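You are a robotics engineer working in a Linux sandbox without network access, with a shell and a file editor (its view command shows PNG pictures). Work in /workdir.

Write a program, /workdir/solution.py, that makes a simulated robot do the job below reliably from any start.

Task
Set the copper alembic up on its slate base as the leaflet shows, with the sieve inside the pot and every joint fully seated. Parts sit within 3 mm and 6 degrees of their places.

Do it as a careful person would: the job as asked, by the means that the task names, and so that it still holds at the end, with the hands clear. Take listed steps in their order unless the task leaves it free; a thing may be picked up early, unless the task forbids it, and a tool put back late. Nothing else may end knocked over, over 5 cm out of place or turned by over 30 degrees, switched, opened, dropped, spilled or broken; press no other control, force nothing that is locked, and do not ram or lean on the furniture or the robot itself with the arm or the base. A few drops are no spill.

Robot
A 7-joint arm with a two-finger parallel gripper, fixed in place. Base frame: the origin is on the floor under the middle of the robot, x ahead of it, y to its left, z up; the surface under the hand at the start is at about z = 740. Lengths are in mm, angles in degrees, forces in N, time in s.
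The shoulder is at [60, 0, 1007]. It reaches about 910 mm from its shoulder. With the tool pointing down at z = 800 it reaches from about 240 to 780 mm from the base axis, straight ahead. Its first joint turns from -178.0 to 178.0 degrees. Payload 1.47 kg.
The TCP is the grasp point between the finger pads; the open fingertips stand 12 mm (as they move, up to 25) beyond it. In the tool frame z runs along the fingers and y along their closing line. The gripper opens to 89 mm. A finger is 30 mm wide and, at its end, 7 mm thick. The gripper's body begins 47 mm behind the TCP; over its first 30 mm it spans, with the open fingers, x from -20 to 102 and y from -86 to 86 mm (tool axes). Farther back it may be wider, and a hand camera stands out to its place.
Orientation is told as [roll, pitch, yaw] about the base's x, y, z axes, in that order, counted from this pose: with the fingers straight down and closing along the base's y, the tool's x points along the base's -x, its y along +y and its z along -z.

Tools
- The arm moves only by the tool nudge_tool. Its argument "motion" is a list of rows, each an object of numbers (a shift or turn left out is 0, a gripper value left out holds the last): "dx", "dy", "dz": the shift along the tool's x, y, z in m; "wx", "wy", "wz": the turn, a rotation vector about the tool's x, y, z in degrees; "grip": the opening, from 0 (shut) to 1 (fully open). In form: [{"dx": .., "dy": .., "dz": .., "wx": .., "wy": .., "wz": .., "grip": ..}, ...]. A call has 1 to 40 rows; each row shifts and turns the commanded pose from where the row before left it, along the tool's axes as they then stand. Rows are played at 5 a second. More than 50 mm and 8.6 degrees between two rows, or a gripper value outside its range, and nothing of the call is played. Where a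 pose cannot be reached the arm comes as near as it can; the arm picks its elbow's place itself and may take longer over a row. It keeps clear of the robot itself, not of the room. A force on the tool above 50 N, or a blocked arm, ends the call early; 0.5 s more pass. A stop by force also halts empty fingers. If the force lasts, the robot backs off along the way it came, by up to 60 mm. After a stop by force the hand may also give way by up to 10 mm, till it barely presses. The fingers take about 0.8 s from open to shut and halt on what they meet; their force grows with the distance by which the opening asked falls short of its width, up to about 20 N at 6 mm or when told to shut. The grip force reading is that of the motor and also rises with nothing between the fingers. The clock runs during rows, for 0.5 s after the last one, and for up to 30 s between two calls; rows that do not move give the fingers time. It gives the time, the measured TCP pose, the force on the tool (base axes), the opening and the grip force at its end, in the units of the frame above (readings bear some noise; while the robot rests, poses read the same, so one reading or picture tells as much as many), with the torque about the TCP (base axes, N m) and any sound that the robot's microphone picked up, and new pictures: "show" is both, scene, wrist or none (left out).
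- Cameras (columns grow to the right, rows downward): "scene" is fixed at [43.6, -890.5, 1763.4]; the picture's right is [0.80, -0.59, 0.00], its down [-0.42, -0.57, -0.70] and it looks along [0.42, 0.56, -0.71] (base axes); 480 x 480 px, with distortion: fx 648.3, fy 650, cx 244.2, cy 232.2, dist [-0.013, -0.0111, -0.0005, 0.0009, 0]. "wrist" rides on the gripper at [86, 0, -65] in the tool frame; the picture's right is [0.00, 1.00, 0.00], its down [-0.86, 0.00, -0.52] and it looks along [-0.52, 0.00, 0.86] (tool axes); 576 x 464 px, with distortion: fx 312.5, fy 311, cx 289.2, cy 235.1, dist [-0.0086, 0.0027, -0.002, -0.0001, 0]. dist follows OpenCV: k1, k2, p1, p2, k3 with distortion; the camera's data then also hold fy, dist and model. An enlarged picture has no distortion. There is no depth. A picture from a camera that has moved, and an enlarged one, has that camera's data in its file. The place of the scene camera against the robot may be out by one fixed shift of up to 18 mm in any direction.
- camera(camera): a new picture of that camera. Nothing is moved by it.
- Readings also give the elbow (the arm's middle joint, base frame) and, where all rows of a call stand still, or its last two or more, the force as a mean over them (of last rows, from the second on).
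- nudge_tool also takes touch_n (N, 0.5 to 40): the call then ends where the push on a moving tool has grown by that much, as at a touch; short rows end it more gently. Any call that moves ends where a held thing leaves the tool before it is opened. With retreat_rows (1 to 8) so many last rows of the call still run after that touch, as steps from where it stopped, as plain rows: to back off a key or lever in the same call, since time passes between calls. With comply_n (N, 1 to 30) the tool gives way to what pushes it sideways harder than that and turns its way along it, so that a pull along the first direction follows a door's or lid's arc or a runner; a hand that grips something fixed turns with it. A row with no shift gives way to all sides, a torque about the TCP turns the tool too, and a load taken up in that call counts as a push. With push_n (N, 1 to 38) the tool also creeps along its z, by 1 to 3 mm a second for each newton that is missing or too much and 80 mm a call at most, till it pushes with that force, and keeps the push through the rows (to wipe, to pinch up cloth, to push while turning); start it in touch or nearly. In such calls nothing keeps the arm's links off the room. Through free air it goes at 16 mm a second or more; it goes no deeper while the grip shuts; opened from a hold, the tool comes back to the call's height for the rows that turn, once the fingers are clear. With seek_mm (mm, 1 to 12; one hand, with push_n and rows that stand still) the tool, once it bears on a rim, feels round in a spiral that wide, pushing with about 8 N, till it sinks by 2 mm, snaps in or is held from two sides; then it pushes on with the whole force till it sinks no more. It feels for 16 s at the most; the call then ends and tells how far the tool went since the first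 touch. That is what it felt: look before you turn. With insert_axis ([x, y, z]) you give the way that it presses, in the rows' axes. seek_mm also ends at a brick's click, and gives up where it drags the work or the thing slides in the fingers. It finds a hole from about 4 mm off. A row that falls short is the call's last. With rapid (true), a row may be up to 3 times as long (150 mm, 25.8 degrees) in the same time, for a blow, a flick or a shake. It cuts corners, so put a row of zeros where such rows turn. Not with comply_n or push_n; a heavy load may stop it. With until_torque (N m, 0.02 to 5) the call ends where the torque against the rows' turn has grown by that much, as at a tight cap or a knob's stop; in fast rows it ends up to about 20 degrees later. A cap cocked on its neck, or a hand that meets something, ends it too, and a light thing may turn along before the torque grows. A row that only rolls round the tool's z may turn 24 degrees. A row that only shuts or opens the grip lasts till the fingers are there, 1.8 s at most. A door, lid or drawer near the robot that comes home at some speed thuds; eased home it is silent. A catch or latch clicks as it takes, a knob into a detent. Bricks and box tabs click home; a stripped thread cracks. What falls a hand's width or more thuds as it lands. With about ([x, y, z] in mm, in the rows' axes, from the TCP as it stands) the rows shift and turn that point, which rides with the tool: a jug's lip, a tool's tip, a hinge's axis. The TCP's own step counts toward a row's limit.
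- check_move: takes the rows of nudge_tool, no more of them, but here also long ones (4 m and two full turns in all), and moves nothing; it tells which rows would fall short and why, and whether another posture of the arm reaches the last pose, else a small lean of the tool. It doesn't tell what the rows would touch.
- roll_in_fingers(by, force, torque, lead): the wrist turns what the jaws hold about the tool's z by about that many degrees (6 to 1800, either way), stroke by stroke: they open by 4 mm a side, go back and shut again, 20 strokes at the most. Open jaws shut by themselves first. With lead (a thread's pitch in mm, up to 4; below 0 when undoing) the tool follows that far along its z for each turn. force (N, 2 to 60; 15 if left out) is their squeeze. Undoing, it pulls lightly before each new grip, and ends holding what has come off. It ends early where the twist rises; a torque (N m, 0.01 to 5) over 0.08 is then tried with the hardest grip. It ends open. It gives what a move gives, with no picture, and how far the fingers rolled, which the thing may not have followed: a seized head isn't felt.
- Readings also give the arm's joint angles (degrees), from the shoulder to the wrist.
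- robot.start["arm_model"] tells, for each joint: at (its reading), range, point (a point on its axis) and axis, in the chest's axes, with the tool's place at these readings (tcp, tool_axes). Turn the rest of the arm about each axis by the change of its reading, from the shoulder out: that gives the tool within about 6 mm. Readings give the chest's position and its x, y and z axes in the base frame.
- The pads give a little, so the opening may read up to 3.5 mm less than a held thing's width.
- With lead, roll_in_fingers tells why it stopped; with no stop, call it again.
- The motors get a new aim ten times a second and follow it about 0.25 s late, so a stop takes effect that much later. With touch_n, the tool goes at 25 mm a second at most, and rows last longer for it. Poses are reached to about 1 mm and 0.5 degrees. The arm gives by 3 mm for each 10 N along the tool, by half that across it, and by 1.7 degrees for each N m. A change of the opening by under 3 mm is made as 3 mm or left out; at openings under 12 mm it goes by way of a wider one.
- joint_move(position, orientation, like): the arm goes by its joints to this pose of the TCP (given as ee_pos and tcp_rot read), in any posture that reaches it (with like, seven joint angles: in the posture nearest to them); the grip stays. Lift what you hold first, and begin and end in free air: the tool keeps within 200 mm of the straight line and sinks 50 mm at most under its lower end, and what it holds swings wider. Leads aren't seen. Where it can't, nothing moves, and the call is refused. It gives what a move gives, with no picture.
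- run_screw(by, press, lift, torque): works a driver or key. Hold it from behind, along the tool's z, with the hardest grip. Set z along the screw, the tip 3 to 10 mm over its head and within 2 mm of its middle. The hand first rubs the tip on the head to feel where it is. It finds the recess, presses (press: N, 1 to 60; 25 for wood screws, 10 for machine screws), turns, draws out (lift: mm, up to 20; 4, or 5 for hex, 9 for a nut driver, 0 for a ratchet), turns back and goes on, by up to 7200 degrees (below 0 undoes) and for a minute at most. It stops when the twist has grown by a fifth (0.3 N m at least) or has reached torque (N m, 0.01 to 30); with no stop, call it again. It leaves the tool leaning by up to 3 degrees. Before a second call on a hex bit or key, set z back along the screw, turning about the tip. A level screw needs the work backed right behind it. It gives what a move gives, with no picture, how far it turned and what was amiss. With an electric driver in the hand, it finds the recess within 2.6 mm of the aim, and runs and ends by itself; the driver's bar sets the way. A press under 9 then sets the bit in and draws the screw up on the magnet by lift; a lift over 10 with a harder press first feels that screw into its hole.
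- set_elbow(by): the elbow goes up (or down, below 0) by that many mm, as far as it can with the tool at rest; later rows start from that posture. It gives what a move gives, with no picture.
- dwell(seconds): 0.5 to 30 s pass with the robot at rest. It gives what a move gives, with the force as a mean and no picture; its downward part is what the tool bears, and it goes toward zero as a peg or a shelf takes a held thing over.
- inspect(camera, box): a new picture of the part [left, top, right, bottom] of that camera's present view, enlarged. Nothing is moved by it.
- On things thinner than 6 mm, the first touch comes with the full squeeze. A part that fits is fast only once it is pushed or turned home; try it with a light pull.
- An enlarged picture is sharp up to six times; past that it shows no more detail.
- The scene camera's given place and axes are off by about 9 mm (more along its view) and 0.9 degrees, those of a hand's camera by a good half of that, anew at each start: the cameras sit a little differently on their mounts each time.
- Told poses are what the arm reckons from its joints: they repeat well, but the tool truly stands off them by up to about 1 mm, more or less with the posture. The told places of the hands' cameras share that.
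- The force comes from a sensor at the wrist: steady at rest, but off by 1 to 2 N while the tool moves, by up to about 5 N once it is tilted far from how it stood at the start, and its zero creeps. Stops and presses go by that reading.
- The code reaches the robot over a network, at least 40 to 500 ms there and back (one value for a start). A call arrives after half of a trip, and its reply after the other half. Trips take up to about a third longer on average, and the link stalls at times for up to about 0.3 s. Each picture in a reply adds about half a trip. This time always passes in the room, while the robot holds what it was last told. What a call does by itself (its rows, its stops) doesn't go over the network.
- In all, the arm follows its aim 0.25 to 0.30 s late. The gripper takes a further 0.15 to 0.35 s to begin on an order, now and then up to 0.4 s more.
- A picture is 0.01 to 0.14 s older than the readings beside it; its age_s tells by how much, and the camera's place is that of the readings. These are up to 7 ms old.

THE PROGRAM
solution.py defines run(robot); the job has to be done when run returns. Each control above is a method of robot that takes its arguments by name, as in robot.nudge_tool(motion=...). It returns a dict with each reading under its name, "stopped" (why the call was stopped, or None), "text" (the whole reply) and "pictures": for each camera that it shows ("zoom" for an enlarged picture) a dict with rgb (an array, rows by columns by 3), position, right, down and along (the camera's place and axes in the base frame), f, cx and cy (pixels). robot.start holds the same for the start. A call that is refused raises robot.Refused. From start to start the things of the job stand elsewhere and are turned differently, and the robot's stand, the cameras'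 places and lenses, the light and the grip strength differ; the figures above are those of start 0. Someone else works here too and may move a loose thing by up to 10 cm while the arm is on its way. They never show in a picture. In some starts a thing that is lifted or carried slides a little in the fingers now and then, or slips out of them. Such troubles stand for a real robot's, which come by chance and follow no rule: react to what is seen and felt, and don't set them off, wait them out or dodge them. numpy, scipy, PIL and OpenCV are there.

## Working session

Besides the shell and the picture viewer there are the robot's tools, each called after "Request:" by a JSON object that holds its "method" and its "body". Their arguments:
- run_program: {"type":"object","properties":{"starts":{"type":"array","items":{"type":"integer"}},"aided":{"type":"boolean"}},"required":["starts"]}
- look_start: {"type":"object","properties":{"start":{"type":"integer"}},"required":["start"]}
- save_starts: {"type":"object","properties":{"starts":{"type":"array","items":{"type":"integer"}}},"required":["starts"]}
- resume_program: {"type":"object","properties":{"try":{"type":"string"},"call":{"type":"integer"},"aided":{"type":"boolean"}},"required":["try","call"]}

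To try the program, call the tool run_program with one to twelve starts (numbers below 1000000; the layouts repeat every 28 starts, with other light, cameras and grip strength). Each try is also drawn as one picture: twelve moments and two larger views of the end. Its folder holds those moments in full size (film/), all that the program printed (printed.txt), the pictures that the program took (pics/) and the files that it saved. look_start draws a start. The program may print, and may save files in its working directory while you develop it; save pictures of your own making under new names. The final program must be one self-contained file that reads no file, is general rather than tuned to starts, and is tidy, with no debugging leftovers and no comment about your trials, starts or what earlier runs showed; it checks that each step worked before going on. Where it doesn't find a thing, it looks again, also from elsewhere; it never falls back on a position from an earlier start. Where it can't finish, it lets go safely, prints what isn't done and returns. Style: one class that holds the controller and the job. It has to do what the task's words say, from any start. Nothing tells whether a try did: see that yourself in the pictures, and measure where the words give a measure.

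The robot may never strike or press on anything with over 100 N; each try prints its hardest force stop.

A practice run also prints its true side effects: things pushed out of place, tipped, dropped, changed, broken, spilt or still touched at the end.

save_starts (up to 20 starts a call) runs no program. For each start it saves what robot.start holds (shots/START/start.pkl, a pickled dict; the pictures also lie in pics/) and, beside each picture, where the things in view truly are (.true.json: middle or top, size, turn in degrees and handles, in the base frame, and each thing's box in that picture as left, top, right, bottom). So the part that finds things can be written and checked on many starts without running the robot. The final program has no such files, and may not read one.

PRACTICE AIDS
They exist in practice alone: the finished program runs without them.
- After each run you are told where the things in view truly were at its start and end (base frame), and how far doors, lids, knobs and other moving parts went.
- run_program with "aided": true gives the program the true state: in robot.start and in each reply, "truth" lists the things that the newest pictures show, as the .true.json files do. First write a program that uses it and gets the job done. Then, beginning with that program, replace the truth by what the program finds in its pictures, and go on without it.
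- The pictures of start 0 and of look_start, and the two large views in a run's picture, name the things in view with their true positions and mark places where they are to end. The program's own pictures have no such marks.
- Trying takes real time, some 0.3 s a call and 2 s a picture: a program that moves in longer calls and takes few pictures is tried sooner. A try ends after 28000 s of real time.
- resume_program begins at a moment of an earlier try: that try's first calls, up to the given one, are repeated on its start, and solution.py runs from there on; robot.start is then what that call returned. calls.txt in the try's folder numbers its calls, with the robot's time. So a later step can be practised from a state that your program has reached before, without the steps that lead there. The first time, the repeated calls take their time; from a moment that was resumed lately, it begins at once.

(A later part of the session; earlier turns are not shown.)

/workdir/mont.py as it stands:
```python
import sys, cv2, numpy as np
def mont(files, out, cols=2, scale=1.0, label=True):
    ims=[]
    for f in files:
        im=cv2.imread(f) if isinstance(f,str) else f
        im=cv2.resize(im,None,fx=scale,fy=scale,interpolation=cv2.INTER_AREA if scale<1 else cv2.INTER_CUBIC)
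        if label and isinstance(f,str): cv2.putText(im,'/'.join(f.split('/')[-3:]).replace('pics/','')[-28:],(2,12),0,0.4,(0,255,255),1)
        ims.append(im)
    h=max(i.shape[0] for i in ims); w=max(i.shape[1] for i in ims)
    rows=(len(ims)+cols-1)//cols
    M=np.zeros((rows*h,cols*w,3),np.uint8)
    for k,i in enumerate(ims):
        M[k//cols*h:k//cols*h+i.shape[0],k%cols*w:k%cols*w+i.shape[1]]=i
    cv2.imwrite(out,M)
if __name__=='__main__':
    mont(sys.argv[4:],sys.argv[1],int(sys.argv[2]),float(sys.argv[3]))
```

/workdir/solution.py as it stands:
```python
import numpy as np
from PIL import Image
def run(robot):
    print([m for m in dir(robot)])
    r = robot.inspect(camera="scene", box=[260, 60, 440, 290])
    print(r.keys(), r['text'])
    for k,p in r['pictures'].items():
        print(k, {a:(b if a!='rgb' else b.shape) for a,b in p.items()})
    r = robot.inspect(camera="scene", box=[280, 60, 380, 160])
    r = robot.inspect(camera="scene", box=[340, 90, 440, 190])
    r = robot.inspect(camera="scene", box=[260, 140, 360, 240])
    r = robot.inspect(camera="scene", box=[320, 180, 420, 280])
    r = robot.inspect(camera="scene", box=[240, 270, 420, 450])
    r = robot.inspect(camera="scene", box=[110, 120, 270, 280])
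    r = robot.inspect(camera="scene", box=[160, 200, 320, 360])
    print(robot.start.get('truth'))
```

View /workdir/tmp/a.png

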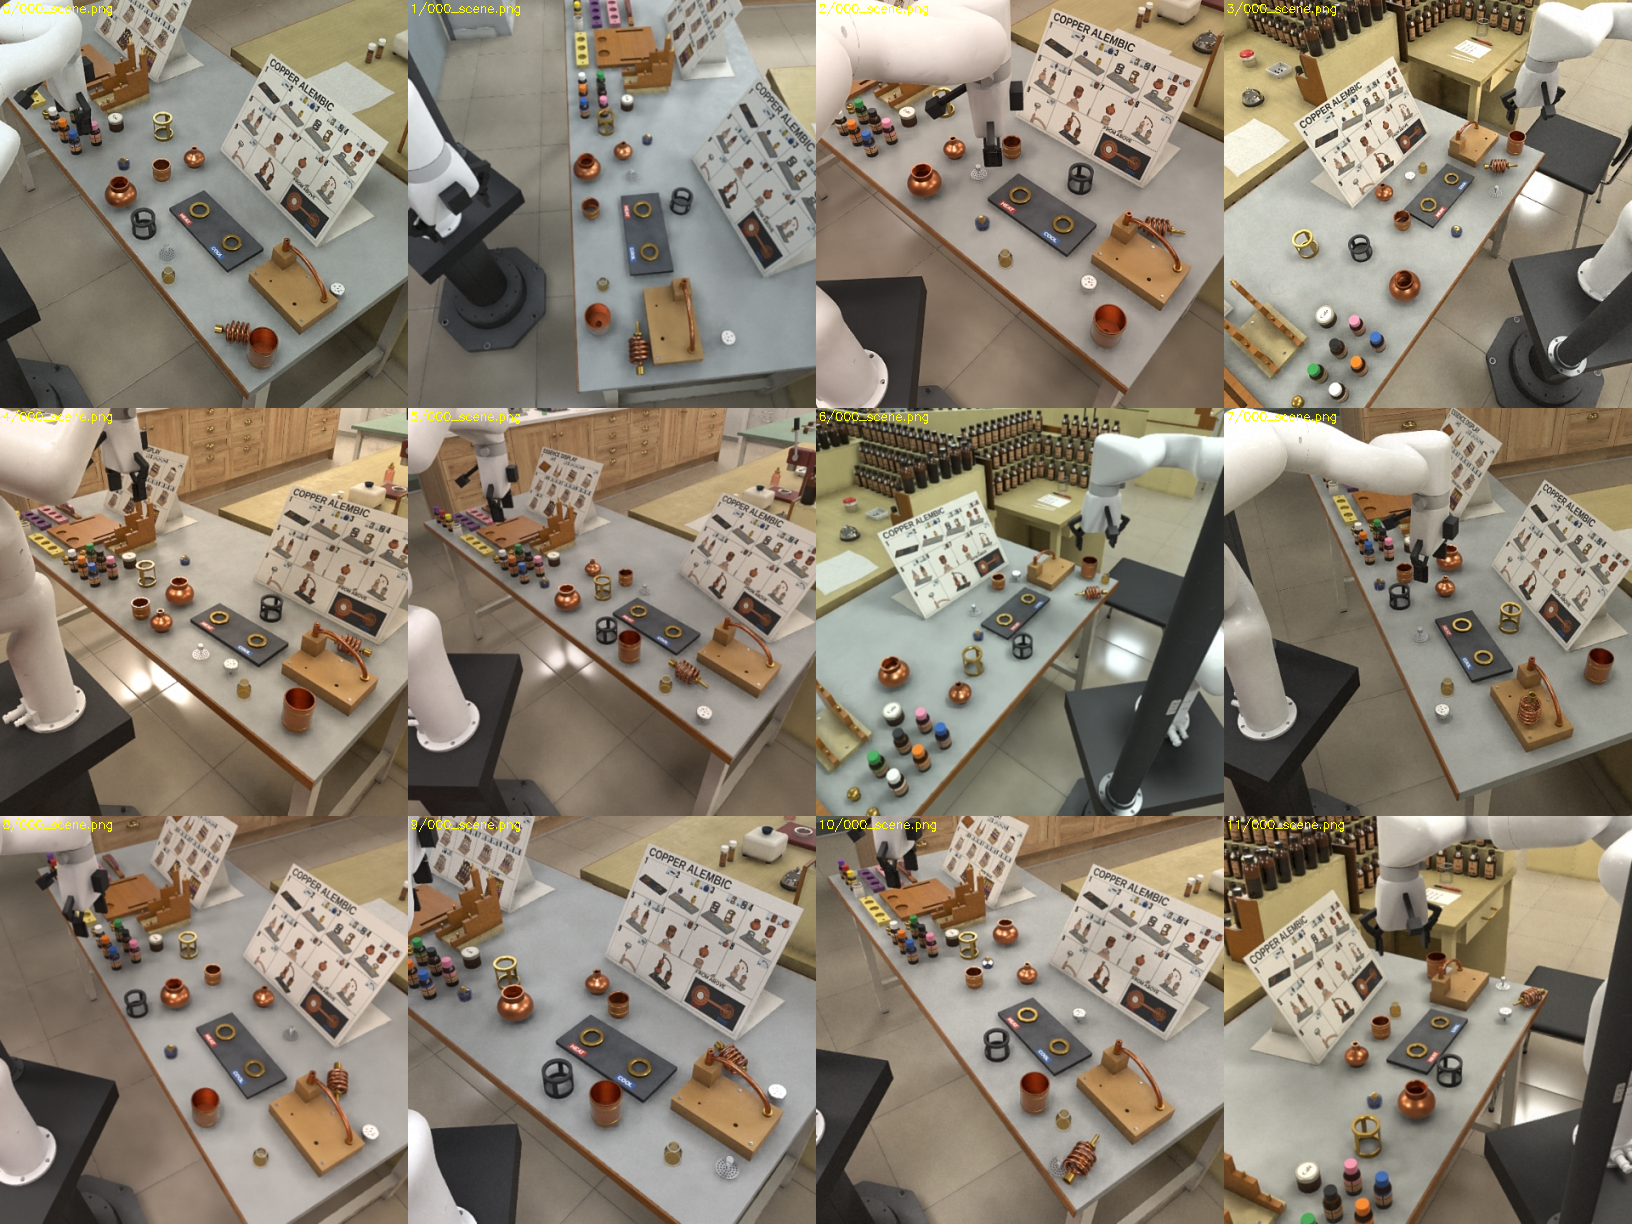

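```bash
cd /workdir; cat > lay.py <<'EOF'
import json,pickle,numpy as np
names=['slate alembic base','spirit burner','glass receiver','black stove','brass stand','copper pot','plant sieve','copper column','onion dome','cooling bucket','cooling coil','dial thermometer']
for s in range(31):
    T={}
    for c in ('scene','wrist'):
        for t in json.load(open(f'shots/{s}/pics/000_{c}.true.json'))['things']: T[t['name']]=t
    b=T['swan neck']; a=np.radians(b['yaw']); R=np.array([[np.cos(a),-np.sin(a)],[np.sin(a),np.cos(a)]])
    d=pickle.load(open(f'shots/{s}/start.pkl','rb'))
    o=np.array(b['centre'][:2])-R@[250,55]
    rb=R.T@(-o)
    out=f"{s:2d} o {o.round()} y{b['yaw']:.0f} z{b['foot_top_z'][0]-21:.0f} rob {rb.round()} sh {d['chest position'][2]:.0f} |"
    for n in names:
        if n not in T: out+=f' {n.split()[-1][:4]} ---';continue
        t=T[n]; p=R.T@(np.array(t['centre'][:2])-o)
        out+=f" {n.split()[-1][:4]} {p[0]:.0f},{p[1]:.0f}"
        z=t['foot_top_z'][0]-b['foot_top_z'][0]+21
        if t['tilt'] or z : out+=f"(t{t['tilt']} z{z:.0f} y{(t['yaw']-b['yaw']+180)%360-180:.0f})"
    print(out)
EOF
python3 lay.py
```

```text
 0 o [ 610. -190.] y-90 z740 rob [-190. -610.] sh 1007 | base 0,0 burn -329,-64 rece 56,-174 stov -102,-140 stan -380,99 pot -222,-134 siev -8,-136 colu -236,0 dome -228,101 buck 326,-131 coil 270,-135(t90 z-8 y133) ther 312,100
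 1 o [530. 333.] y-45 z740 rob [-140. -610.] sh 1007 | base --- burn -325,50 rece 140,-125 stov -75,109 stan -392,-75 pot -217,-145 siev -194,-14 colu -76,-142 dome -277,-32 buck 233,-143 coil 297,-58(t90 z-3 y86) ther 297,143
 2 o [424. 368.] y-45 z740 rob [ -40. -560.] sh 1007 | base -0,-0 burn -76,-115 rece 30,-152 stov 14,131 stan -451,104 pot -258,-128 siev -198,-7 colu -187,103 dome -297,3 buck 282,-144 coil 233,129(t90 z-3 y-60) ther 199,-88
 3 o [424. 368.] y-45 z740 rob [ -40. -560.] sh 1007 | base -0,-0 burn -94,-121 rece 50,105 stov -300,63 stan -381,194 pot -317,-105 siev 108,-141 colu -161,26 dome -107,142 buck 314,-102 coil 202,-106(t90 z-3 y-142) ther -10,112
 4 o [510. -90.] y-90 z740 rob [ -90. -510.] sh 1007 | base 0,0 burn -376,146 rece 152,-140 stov 7,123 stan -363,-19 pot -216,-9 siev -5,-120 colu -233,-130 dome -151,-125 buck 274,-121 coil 226,140(t90 z-3 y99) ther 89,-115
 5 o [530. 333.] y-45 z740 rob [-140. -610.] sh 1007 | base --- burn -393,-107 rece 169,-161 stov -62,-132 stan -213,-7 pot -251,-120 siev -133,106 colu -213,98 dome -337,61 buck 36,-145 coil 188,-100(t90 z-3 y-91) ther 279,-171
 6 o [495. 297.] y-45 z740 rob [-140. -560.] sh 1007 | base -0,-0 burn -164,25 rece 325,-163 stov -130,-118 stan -260,-46 pot -413,102 siev -82,117 colu 76,140 dome -352,-83 buck 328,-91 coil 211,-161(t90 z-3 y42) ther 149,114
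 7 o [389. 403.] y-45 z740 rob [  10. -560.] sh 1007 | base -0,-0 burn -325,-149 rece 122,-120 stov -232,-118 stan -32,122 pot -354,83 siev -78,-113 colu -338,-67 dome -231,20 buck 207,230 coil 284,-3(t0 z4 y0) ther 191,-161
 8 o [424. 368.] y-45 z740 rob [ -40. -560.] sh 1007 | base --- burn -81,-144 rece 249,-110 stov -264,-156 stan -412,78 pot -242,-52 siev 15,146 colu -263,79 dome -118,153 buck 110,-156 coil 197,132(t90 z-3 y-133) ther 321,107
 9 o [353. 368.] y-45 z740 rob [  10. -510.] sh 1007 | base --- burn -392,-89 rece 231,-113 stov -31,-130 stan -356,13 pot -257,-46 siev 313,-67 colu -84,109 dome -176,138 buck 86,-122 coil 202,131(t90 z-3 y-111) ther 305,113
10 o [495. 368.] y-45 z740 rob [ -90. -610.] sh 1007 | base --- burn -321,34 rece 225,-113 stov -12,-121 stan -405,17 pot -410,151 siev 292,-173 colu -266,-41 dome -202,91 buck 155,-134 coil 309,-135(t90 z-4 y20) ther 11,103
11 o [495. 226.] y-45 z740 rob [-191. -510.] sh 1007 | base -0,-0 burn -256,5 rece 64,133 stov -106,-105 stan -367,-47 pot -231,-85 siev 328,-76 colu -29,121 dome -150,118 buck 293,121 coil 269,-171(t90 z-3 y62) ther 169,-139
12 o [389. 403.] y-45 z740 rob [  10. -560.] sh 1007 | base -0,-0 burn -327,48 rece 110,127 stov 63,-111 stan -320,-38 pot -258,-162 siev -139,-106 colu -63,-143 dome -229,69 buck 328,-128 coil 142,-131(t90 z-3 y163) ther 1,136
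13 o [424. 368.] y-45 z740 rob [ -40. -560.] sh 1007 | base -0,-0 burn -261,39 rece 250,-135 stov -110,-141 stan -294,-37 pot -212,-163 siev 132,104 colu -418,101 dome -214,160 buck 229,136 coil 166,-55(t90 z-3 y27) ther 121,-135
14 o [560.  60.] y-90 z740 rob [  60. -560.] sh 1007 | base --- burn -251,41 rece 187,156 stov 117,-110 stan -133,-118 pot -347,-53 siev 81,122 colu -220,-31 dome -356,128 buck 252,-89 coil 339,126(t90 z-3 y-94) ther -17,-180
15 o [389. 403.] y-45 z740 rob [  10. -560.] sh 1007 | base --- burn -317,-173 rece 252,177 stov -203,-149 stan -418,92 pot -288,-36 siev 200,-145 colu -189,-45 dome -200,100 buck 293,-132 coil -16,-125(t90 z-3 y-82) ther 68,124
16 o [459. 262.] y-45 z740 rob [-140. -510.] sh 1007 | base 0,1 burn -391,-126 rece 184,-113 stov -371,-48 stan -125,-121 pot -250,1 siev 170,138 colu -311,149 dome -91,137 buck 283,-107 coil -0,-127(t90 z-3 y60) ther 222,-180
17 o [530. 333.] y-45 z740 rob [-140. -610.] sh 1007 | base --- burn -297,-120 rece 160,-114 stov -389,-9 stan -222,-22 pot -217,-137 siev -91,-103 colu -220,64 dome -359,97 buck 246,-98 coil 81,-107(t90 z-3 y19) ther 295,-181
18 o [459. 403.] y-45 z740 rob [ -40. -610.] sh 1007 | base 0,1 burn -317,68 rece 174,-91 stov -209,-7 stan -405,138 pot -373,-151 siev 15,-106 colu -77,-155 dome -156,113 buck 263,166 coil 285,-2(t0 z4 y0) ther 263,-103
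19 o [389. 403.] y-45 z740 rob [  10. -560.] sh 1007 | base --- burn -278,66 rece 334,-76 stov -161,-135 stan -377,66 pot -286,-119 siev 189,-54 colu -381,-71 dome -145,115 buck 223,-129 coil 56,-133(t90 z-3 y-165) ther 111,92
20 o [601. 332.] y-45 z740 rob [-191. -660.] sh 1007 | base -0,-0 burn -385,-84 rece 34,-135 stov -147,-121 stan -285,-17 pot -281,-128 siev -208,157 colu -372,10 dome -386,-156 buck 262,-93 coil 140,-130(t90 z-3 y-3) ther 72,124
21 o [459. 333.] y-45 z740 rob [ -89. -560.] sh 1007 | base 1,-0 burn -314,-10 rece 17,-100 stov -101,-128 stan -439,83 pot -270,-94 siev -21,152 colu -222,11 dome -278,123 buck 293,-156 coil 237,-65(t90 z-3 y60) ther 280,127
22 o [424. 297.] y-45 z740 rob [ -90. -510.] sh 1007 | base -0,-0 burn -420,-7 rece 331,-72 stov -97,-145 stan -235,3 pot -251,-132 siev -47,93 colu -250,163 dome -368,113 buck 181,-114 coil 218,111(t90 z-3 y-69) ther 113,102
23 o [565. 156.] y-45 z740 rob [-290. -510.] sh 1007 | base --- burn -390,-56 rece 309,-155 stov -210,-155 stan -384,182 pot -229,-38 siev 63,-111 colu -210,187 dome -84,129 buck -26,-140 coil 200,-125(t90 z-3 y119) ther 63,119
24 o [495. 368.] y-45 z740 rob [ -90. -610.] sh 1007 | base -0,-0 burn -244,-91 rece 307,-83 stov -358,-127 stan -308,210 pot -193,100 siev -86,-117 colu -166,-110 dome -307,1 buck 80,-120 coil -5,124(t90 z-3 y-93) ther 217,-72
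25 o [530. 332.] y-45 z740 rob [-140. -610.] sh 1007 | base -0,-0 burn -169,72 rece 261,-57 stov -193,-86 stan -306,90 pot -292,-68 siev 3,115 colu -72,124 dome -75,-120 buck 262,-141 coil 116,-93(t90 z-3 y82) ther 105,133
26 o [460. 260.] y-90 z740 rob [ 260. -460.] sh 1007 | base 0,0 burn -355,-142 rece 64,126 stov -103,-145 stan -196,-24 pot -249,106 siev 0,135 colu -275,-120 dome -400,138 buck 319,-60 coil 286,180(t90 z-3 y-113) ther 58,-132
27 o [495. 297.] y-45 z740 rob [-140. -560.] sh 1007 | base -0,-0 burn -338,-11 rece 84,-114 stov -260,146 stan -213,-22 pot -263,-139 siev 152,146 colu -40,-143 dome -13,126 buck 315,-118 coil 203,-106(t90 z-3 y-103) ther 175,-178
28 o [ 610. -190.] y-90 z740 rob [-190. -610.] sh 1007 | base --- burn -329,-64 rece 57,-174 stov -102,-140 stan -379,99 pot -222,-134 siev -8,-136 colu -236,0 dome -228,101 buck 326,-131 coil 270,-135(t90 z-8 y133) ther 312,100
29 o [530. 333.] y-45 z740 rob [-140. -610.] sh 1007 | base 0,-1 burn -325,50 rece 140,-125 stov -75,109 stan -392,-75 pot -217,-145 siev -194,-14 colu -76,-142 dome -277,-32 buck 233,-143 coil 297,-58(t90 z-3 y86) ther 297,143
30 o [424. 368.] y-45 z740 rob [ -40. -560.] sh 1007 | base -0,-0 burn -76,-115 rece 30,-152 stov 14,131 stan -451,104 pot -258,-128 siev -198,-7 colu -187,103 dome -297,3 buck 282,-144 coil 233,129(t90 z-3 y-60) ther 199,-88
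```

```bash
cd /workdir; cat > exlib.py <<'EOF'
import numpy as np, pickle, time
from scipy.spatial.transform import Rotation as Rot
R0=np.diag([-1.,1.,-1.])
def rpy2R(r): return Rot.from_euler('xyz',r,degrees=True).as_matrix()@R0
def R2rpy(R): return Rot.from_matrix(R@R0).as_euler('xyz',degrees=True)
def toolR(yaw,pitch=0,roll=0): return rpy2R([roll,pitch,yaw])
CAM=np.array([86.,0,-65]); CAMZ=np.array([-0.518,0,0.8554])
class Ex:
    def __init__(s,robot):
        s.r=robot; s.log=[]; s.take(robot.start); s.truth={t['name']:t for t in robot.start.get('truth',[])}
    def take(s,r):
        if 'ee_pos' in r:
            s.last=r; s.p=np.array(r['ee_pos']); s.R=rpy2R(r['tcp_rot'])
        if r.get('pictures'):
            for k,p in r['pictures'].items():
                s.log.append(dict(kind=k,pic=p,p=s.p.copy(),R=s.R.copy(),q=s.last['joint angles'],w=s.last['grip_width'],truth=r.get('truth'),tag=getattr(s,'tag','')))
        return r
    def rows(s,p,R,step=40,grip=None):
        d=np.array(p)-s.p; w=Rot.from_matrix(s.R.T@R).as_rotvec(degrees=True)
        n=int(max(1,np.ceil(np.linalg.norm(d)/step),np.ceil(np.linalg.norm(w)/8)))
        rows=[];Rc=s.R
        for i in range(n):
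            l=Rc.T@d/n/1000
            row=dict(dx=l[0],dy=l[1],dz=l[2],wx=w[0]/n,wy=w[1]/n,wz=w[2]/n)
            if grip is not None: row['grip']=grip
            rows.append({k:float(v) for k,v in row.items()}); Rc=Rc@Rot.from_rotvec(w/n,degrees=True).as_matrix()
        return rows
    def move(s,p,R=None,step=40,grip=None,show=None,**kw):
        R=s.R if R is None else R
        rows=s.rows(p,R,step,grip)
        for i in range(0,len(rows),40):
            if show: kw['show']=show
            r=s.take(s.r.nudge_tool(motion=rows[i:i+40],**kw))
        print('move',np.round(p,1),'err',np.round(s.p-p,1),np.round(Rot.from_matrix(R.T@s.R).as_rotvec(degrees=True),2),'q',r['joint angles'],'F',r['force'],r['stopped'])
        return r
    def grip(s,g,**kw):
        r=s.take(s.r.nudge_tool(motion=[dict(grip=g)],**kw)); print('grip',g,r['grip_width'],r['grasp_force'],r['force'],r['ee_pos']); return r
    def cam(s,c='wrist'): return s.take(s.r.camera(camera=c))['pictures'][c]
    def zoom(s,X,rad,c='wrist'):
        k=s.r.start['pictures'][c] if not hasattr(s,'st') else s.st[c]
        if c=='wrist':
            Rc=s.R@np.array([[0,1,0],[-0.8554,0,-0.518],CAMZ]).T; pc=s.p+s.R@CAM
        else: Rc=np.array([k['right'],k['down'],k['along']]).T; pc=k['position']
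        x=Rc.T@(np.array(X)-pc); u=k['cx']+k['f']*x[0]/x[2]; v=k['cy']+k['f']*x[1]/x[2]
        H,W=k['rgb'].shape[:2]; h=max(k['f']*rad/x[2],H/12); w=h*W/H
        u=np.clip(u,w,W-w); v=np.clip(v,h,H-h)
        return s.take(s.r.inspect(camera=c,box=[int(u-w),int(v-h),int(u+w),int(v+h)]))['pictures']['zoom']
    def look(s,X,dist,yaw,pitch=0):
        R=toolR(yaw,pitch); p=np.array(X)-R@(CAM+CAMZ*dist)
        return p,R
    def save(s,name='log.pkl'): pickle.dump(s.log,open(name,'wb'))
EOF
cat > ex1.py <<'EOF'
def run(robot):
    e=Ex(robot); T=e.truth
    r=e.move(e.p+[0,0,20]); print(r['text'])
    r=e.move(e.p+[0,0,0]); r=e.move(e.p+[0,0,0]); r=e.move(e.p+[0.3,0,0]);r=e.move(e.p+[0.3,0,0])
    print(robot.check_move(motion=e.rows(np.array([900,0,800]),toolR(0),400))['text'])
    print(robot.check_move(motion=e.rows(np.array([600,0,800]),toolR(0),400)))
    b=np.array(T['slate alembic base']['centre'])
    e.tag='slate'
    for yaw,d,pitch in [(0,260,0),(-80,260,0),(0,300,20),(70,260,0),(130,260,0)]:
        p,R=e.look(b,d,yaw,pitch); e.move(p,R); e.cam(); e.zoom(b+[0,60,0],45); e.zoom(b+[0,-60,0],45)
    e.move(np.array([500,0,980.]),toolR(0))
    for n in ['spirit burner','brass stand','onion dome','copper column','copper pot','black stove','plant sieve','glass receiver','cooling coil','cooling bucket','swan neck','dial thermometer']:
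        c=np.array(T[n]['centre']); e.tag=n
        az=np.degrees(np.arctan2(c[1],c[0]))
        for yaw,d,pitch in [(az,210,0),(az,210,-30)]:
            p,R=e.look(c,d,yaw,pitch); e.move(p,R); e.zoom(c,max(T[n]['size'])*0.7)
    e.zoom(e.p+e.R@[0,0,-120],220,'scene')
    e.save()
EOF
cat exlib.py ex1.py > solution.py
```

```text
(no output)
```

Request:
{"method": "run_program", "body": {"starts": [0], "aided": true}}

```text
start 0: the program ran to its end; ended at 58 s after 77 calls; force stops 0; side effects: al neck is still touched; picture: runs/005_start0/film.png
truly, at the start (base frame, mm): spirit burner middle [546.0, 139.0, 758.0], turned 98.0 degrees; glass receiver middle [436.0, -246.0, 760.0], turned -80.0 degrees; black stove middle [470.0, -88.0, 766.0], turned 48.0 degrees; brass stand middle [709.0, 190.0, 773.0], turned -179.0 degrees; copper pot middle [476.0, 32.0, 774.0], turned 13.0 degrees; plant sieve middle [474.0, -182.0, 756.0], turned -2.0 degrees; copper column middle [610.0, 46.0, 763.0], turned -31.0 degrees; onion dome middle [711.0, 38.0, 769.0], turned 137.0 degrees; cooling bucket middle [479.0, -516.0, 776.0], turned -83.0 degrees; cooling coil middle [475.0, -460.0, 763.0], turned 43.0 degrees; swan neck middle [665.0, -440.0, 803.0], turned -90.0 degrees; dial thermometer middle [710.0, -502.0, 757.0], turned -35.0 degrees; blue capped bottle middle [470.0, 274.0, 777.0], turned -90.0 degrees; pink capped bottle middle [534.0, 274.0, 777.0], turned -90.0 degrees; orange capped bottle middle [470.0, 337.0, 777.0], turned -90.0 degrees; slate alembic base middle [610.0, -190.0, 751.0], turned -90.0 degrees
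truly, at the end (base frame, mm): spirit burner middle [546.0, 139.0, 758.0], turned 98.0 degrees; glass receiver middle [436.0, -246.0, 760.0], turned -80.0 degrees; black stove middle [470.0, -88.0, 766.0], turned 48.0 degrees; brass stand middle [709.0, 190.0, 773.0], turned -179.0 degrees; copper pot middle [476.0, 32.0, 774.0], turned 13.0 degrees; copper column middle [610.0, 46.0, 763.0], turned -31.0 degrees; onion dome middle [711.0, 38.0, 769.0], turned 137.0 degrees; cooling bucket middle [479.0, -516.0, 776.0], turned -83.0 degrees; cooling coil middle [475.0, -460.0, 763.0], turned 43.0 degrees; swan neck middle [663.0, -440.0, 804.0], turned -92.0 degrees; dial thermometer middle [710.0, -502.0, 757.0], turned -35.0 degrees; slate alembic base middle [610.0, -190.0, 751.0], turned -90.0 degrees; alembic leaflet middle [884.0, -175.0, 873.0], turned -94.0 degrees
.41] q [122.9, -84.3, -77.1, 104.7, -81.1, 100.7, -134.9] F [0.0, 0.1, 0.2] None
move [533.2  40.2 850.9] err [-0.5 -0.   0.4] [-0.09  0.1   0.01] q [95.2, -93.9, -82.5, 144.2, -110.6, 80.2, -124.4] F [0.3, -0.1, -0.2] None
move [453.3  30.5 888.6] err [0.  0.5 0.5] [ 0.1  -0.2  -0.35] q [102.7, -85.9, -70.3, 132.6, -73.6, 101.5, -126.6] F [-0.6, 0.3, 0.1] None
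move [399.1  26.8 861.9] err [-0.  -1.2  0.4] [0.12 0.5  0.04] q [68.9, -96.7, -76.4, 169.2, -101.8, 81.8, -125.7] F [0.1, 0.1, 0.1] None
move [447.6 -83.8 880.6] err [-0.3  0.2 -0.6] [ 0.1 -0.1  0.2] q [85.4, -84.7, -72.0, 133.0, -73.9, 99.3, -128.7] F [0.2, 0.1, -0.2] None
move [394.3 -73.8 853.9] err [0.6 0.5 0.3] [-0.1  -0.2   0.17] q [50.0, -96.2, -80.0, 169.4, -104.5, 78.3, -129.0] F [0.1, 0.3, -0.1] None
move [ 452.7 -173.8  870.6] err [-0.  -0.1 -0.2] [-0.2  0.1 -0.5] q [78.1, -83.2, -75.5, 126.9, -75.6, 97.3, -132.7] F [-0.1, 0.5, 0.1] None
move [ 402.1 -154.4  843.9] err [-0.1  1.   0.2] [ 0.25 -0.1   0.08] q [45.6, -94.7, -83.4, 163.3, -108.4, 77.2, -128.6] F [0.0, 0.1, -0.3] None
move [ 416.2 -234.8  874.6] err [ 0.3 -0.8 -0.1] [0.2  0.2  0.17] q [68.6, -83.2, -74.8, 127.0, -75.3, 98.1, -132.9] F [0.0, -0.3, 0.2] None
move [ 368.9 -208.1  847.9] err [-0.3  0.1  0.1] [-0.17  0.1   0.23] q [34.8, -95.6, -82.7, 163.5, -106.7, 77.1, -131.0] F [0.0, 0.1, -0.1] None
move [ 458.6 -444.2  877.6] err [0.9 0.5 0.8] [-0.1   0.   -0.28] q [81.3, -80.9, -81.5, 86.8, -81.3, 98.8, -146.8] F [0.1, -0.1, -0.4] None
move [ 419.7 -406.4  850.9] err [ 0.2 -0.4  0.3] [-0.04 -0.2  -0.07] q [51.1, -90.5, -84.8, 130.2, -109.0, 73.3, -132.2] F [0.4, 0.0, 0.3] None
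move [ 463.5 -499.3  890.6] err [-0.5  0.5 -0.7] [ 0.    0.1  -0.13] q [88.0, -79.7, -82.6, 71.1, -82.4, 100.4, -152.6] F [0.0, -0.3, 0.1] None
move [ 426.6 -459.5  863.9] err [0.3 0.  0.6] [0.09 0.   0.15] q [55.6, -89.0, -83.9, 120.3, -107.1, 73.1, -134.3] F [0.0, -0.2, -0.1] None
move [ 646.  -427.4  917.6] err [-15.7  -3.3  -4.9] [ 0.32 -2.3   1.12] q [128.2, -76.8, -87.9, 27.8, -86.4, 100.4, -168.8] F [-0.1, -0.3, -0.1] None
move [ 600.7 -397.5  890.9] err [0.2 1.4 1.1] [ 0.2   0.1  -0.34] q [84.3, -82.9, -85.4, 100.0, -101.5, 70.2, -139.1] F [0.0, 0.5, -0.1] None
move [ 691.4 -488.8  871.6] err [-31.   29.9   6.2] [-0.06 -9.7  -0.66] q [131.0, -80.9, -89.6, 22.7, -88.2, 88.9, -171.6] F [0.1, -0.1, 0.1] None
move [ 647.1 -457.5  844.9] err [2.1 2.1 4. ] [-0.23 -0.4   0.46] q [95.9, -85.3, -91.9, 79.7, -101.7, 63.1, -144.7] F [3.2, -0.6, 3.4] None
```

```bash
cd /workdir; D=runs/005_start0; head -c 3800 $D/printed.txt; ls $D $D/pics | head -30; python3 mont.py tmp/a.png 3 0.95 $(ls $D/pics/*.png | sed -n '18,29p');  python3 mont.py tmp/b.png 3 0.95 $(ls $D/pics/*.png | sed -n '30,41p')
```

```text
move [ 391.1   25.4 1074. ] err [ 0.   0.1 -0.3] [0. 0. 0.] q [73.7, -48.3, -44.4, 123.8, -31.7, 94.3, -142.0] F [0.0, 0.2, -0.3] None
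time: 0.8
ee_pos: [391.1, 25.5, 1073.7]
tcp_rot: [-0.2, 0.0, 0.0]
force: [0.0, 0.2, -0.3]
torque: [-0.03, -0.01, -0.01]
grip_width: 88.9
grasp_force: 0.0
joint angles: [73.7, -48.3, -44.4, 123.8, -31.7, 94.3, -142.0]
elbow: [40.9, -196.1, 1230.3]
joints allow a turn about the tool's z of: [360.0, -80.0]
chest position: [0.2, 0.3, 1007.0]
chest axes: [[1.0, 0.0, 0.0], [0.0, 1.0, 0.0], [0.0, 0.0, 1.0]]
move [ 391.1   25.5 1073.7] err [ 0.3 -0.2 -0.1] [0. 0. 0.] q [73.7, -48.3, -44.4, 123.8, -31.8, 94.3, -142.0] F [0.0, 0.1, -0.2] None
move [ 391.4   25.3 1073.6] err [-0.1  0.   0. ] [0. 0. 0.] q [73.7, -48.3, -44.4, 123.8, -31.8, 94.3, -142.0] F [-0.1, 0.1, -0.1] None
move [ 391.6   25.3 1073.6] err [-0.3  0.   0. ] [0. 0. 0.] q [73.7, -48.3, -44.4, 123.8, -31.8, 94.3, -142.0] F [-0.1, 0.0, -0.1] None
move [ 391.6   25.3 1073.6] err [-0.3  0.   0. ] [0. 0. 0.] q [73.7, -48.3, -44.4, 123.8, -31.8, 94.3, -142.0] F [0.0, 0.1, -0.1] None
would fall short: row 2 (row 2: joint 1, 7 at its end (1 is at the shoulder); short by 142.0 mm and 0.0 degrees; no clear posture reaches the last pose from here)
{'stopped': None, 'text': 'every row is in reach', 'every row is in reach': '', 'truth': [{'name': 'spirit burner', 'centre': [546.0, 139.0, 758.0], 'size': [34.0, 34.0, 37.0], 'yaw': 98.0, 'tilt': 0, 'foot_top_z': [740.0, 777.0]}, {'name': 'glass receiver', 'centre': [436.0, -246.0, 760.0], 'size': [30.0, 30.0, 40.0], 'yaw': -80.0, 'tilt': 0, 'foot_top_z': [740.0, 780.0]}, {'name': 'black stove', 'centre': [470.0, -88.0, 766.0], 'size': [59.0, 59.0, 52.0], 'yaw': 48.0, 'tilt': 0, 'foot_top_z': [740.0, 792.0]}, {'name': 'brass stand', 'centre': [709.0, 190.0, 773.0], 'size': [55.0, 55.0, 66.0], 'yaw': -179.0, 'tilt': 0, 'foot_top_z': [740.0, 806.0]}, {'name': 'copper pot', 'centre':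 [476.0, 32.0, 774.0], 'size': [82.0, 82.0, 68.0], 'yaw': 13.0, 'tilt': 0, 'foot_top_z': [740.0, 808.0]}, {'name': 'plant sieve', 'centre': [474.0, -182.0, 756.0], 'size': [41.0, 41.0, 32.0], 'yaw': -2.0, 'tilt': 0, 'foot_top_z': [740.0, 772.0]}, {'name': 'copper column', 'centre': [610.0, 46.0, 763.0], 'size': [48.0, 48.0, 46.0], 'yaw': -31.0, 'tilt': 0, 'foot_top_z': [740.0, 786.0]}, {'name': 'onion dome', 'centre': [711.0, 38.0, 769.0], 'size': [59.0, 59.0, 58.0], 'yaw': 137.0, 'tilt': 0, 'foot_top_z': [740.0, 798.0]}, {'name': 'cooling bucket', 'centre': [479.0, -516.0, 776.0], 'size': [59.0, 59.0, 72.0], 'yaw': -83.0, 'tilt': 0, 'foot_top_z': [740.0, 812.0]}, {'name': 'cooling coil', 'centre': [475.0, -460.0, 763.0], 'size': [50.0, 50.0, 112.0], 'yaw': 43.0, 'tilt': 90, 'foot_top_z': [732.0, 794.0]}, {'name': 'swan neck', 'centre': [665.0, -440.0, 803.0], 'size': [147.0, 17.0, 85.0], 'yaw': -90.0, 'tilt': 0, 'foot_top_z': [761.0, 846.0]}, {'name': 'dial thermometer', 'centre': [710.0, -502.0, 757.0], 'size': [34.0, 34.0, 34.0], 'yaw': -35.0, 'tilt': 0, 'foot_top_z': [740.0, 774.0]}, {'name': 'blue capped bottle', 'centre': [470.0, 274.0, 777.0], 'size': [32.0, 32.0, 73.0], 'yaw': -90.0, 'tilt': 0, 'foot_top_z': [740.0, 813.0]}, {'name': 'pink capped bottle', 'centre': [534.0, 274.0, 777.0], 'size': [32.0, 32.0, 73.0], 'yaw': -90.0, 'tilt': 0, 'foot_top_z': [740.0, 813.0]}, {'name': 'orange capped bottle', 'centre': [470.0, 337.0, 777.0], 'size': [32.0, 32.0, 73.0], 'yaw': -90.0, 'tilt': 0, 'foot_top_z': [740.0, 813.0]}, {'name': 'slate alembic base', 'centre': [610.0, -190.0, 751.0], 'size': [240.0, 110.0, 22.0], 'yaw': -90.0, 'tilt': 0, 'foot_top_z': [740.0, 762.0]}], 'pictures': {}}
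move [ 561.3 -190.   908.4] err [0.9 0.8 0.9] [ 0.1  0.1 -0.1] q [96.7, -51.7, -95.9, 102.8, -53.1, 77.7, -166.8] F [0.3, 0.4, 0.0] None
move [ 60runs/005_start0:
calls.txt
film
film.png
log.pkl
pics
printed.txt
solution.py

runs/005_start0/pics:
000_scene.json
000_scene.png
000_wrist.json
000_wrist.png
010_wrist.json
010_wrist.png
011_zoom.json
011_zoom.png
012_zoom.json
012_zoom.png
014_wrist.json
014_wrist.png
015_zoom.json
015_zoom.png
016_zoom.json
016_zoom.png
019_wrist.json
019_wrist.png
020_zoom.json
020_zoom.png
```

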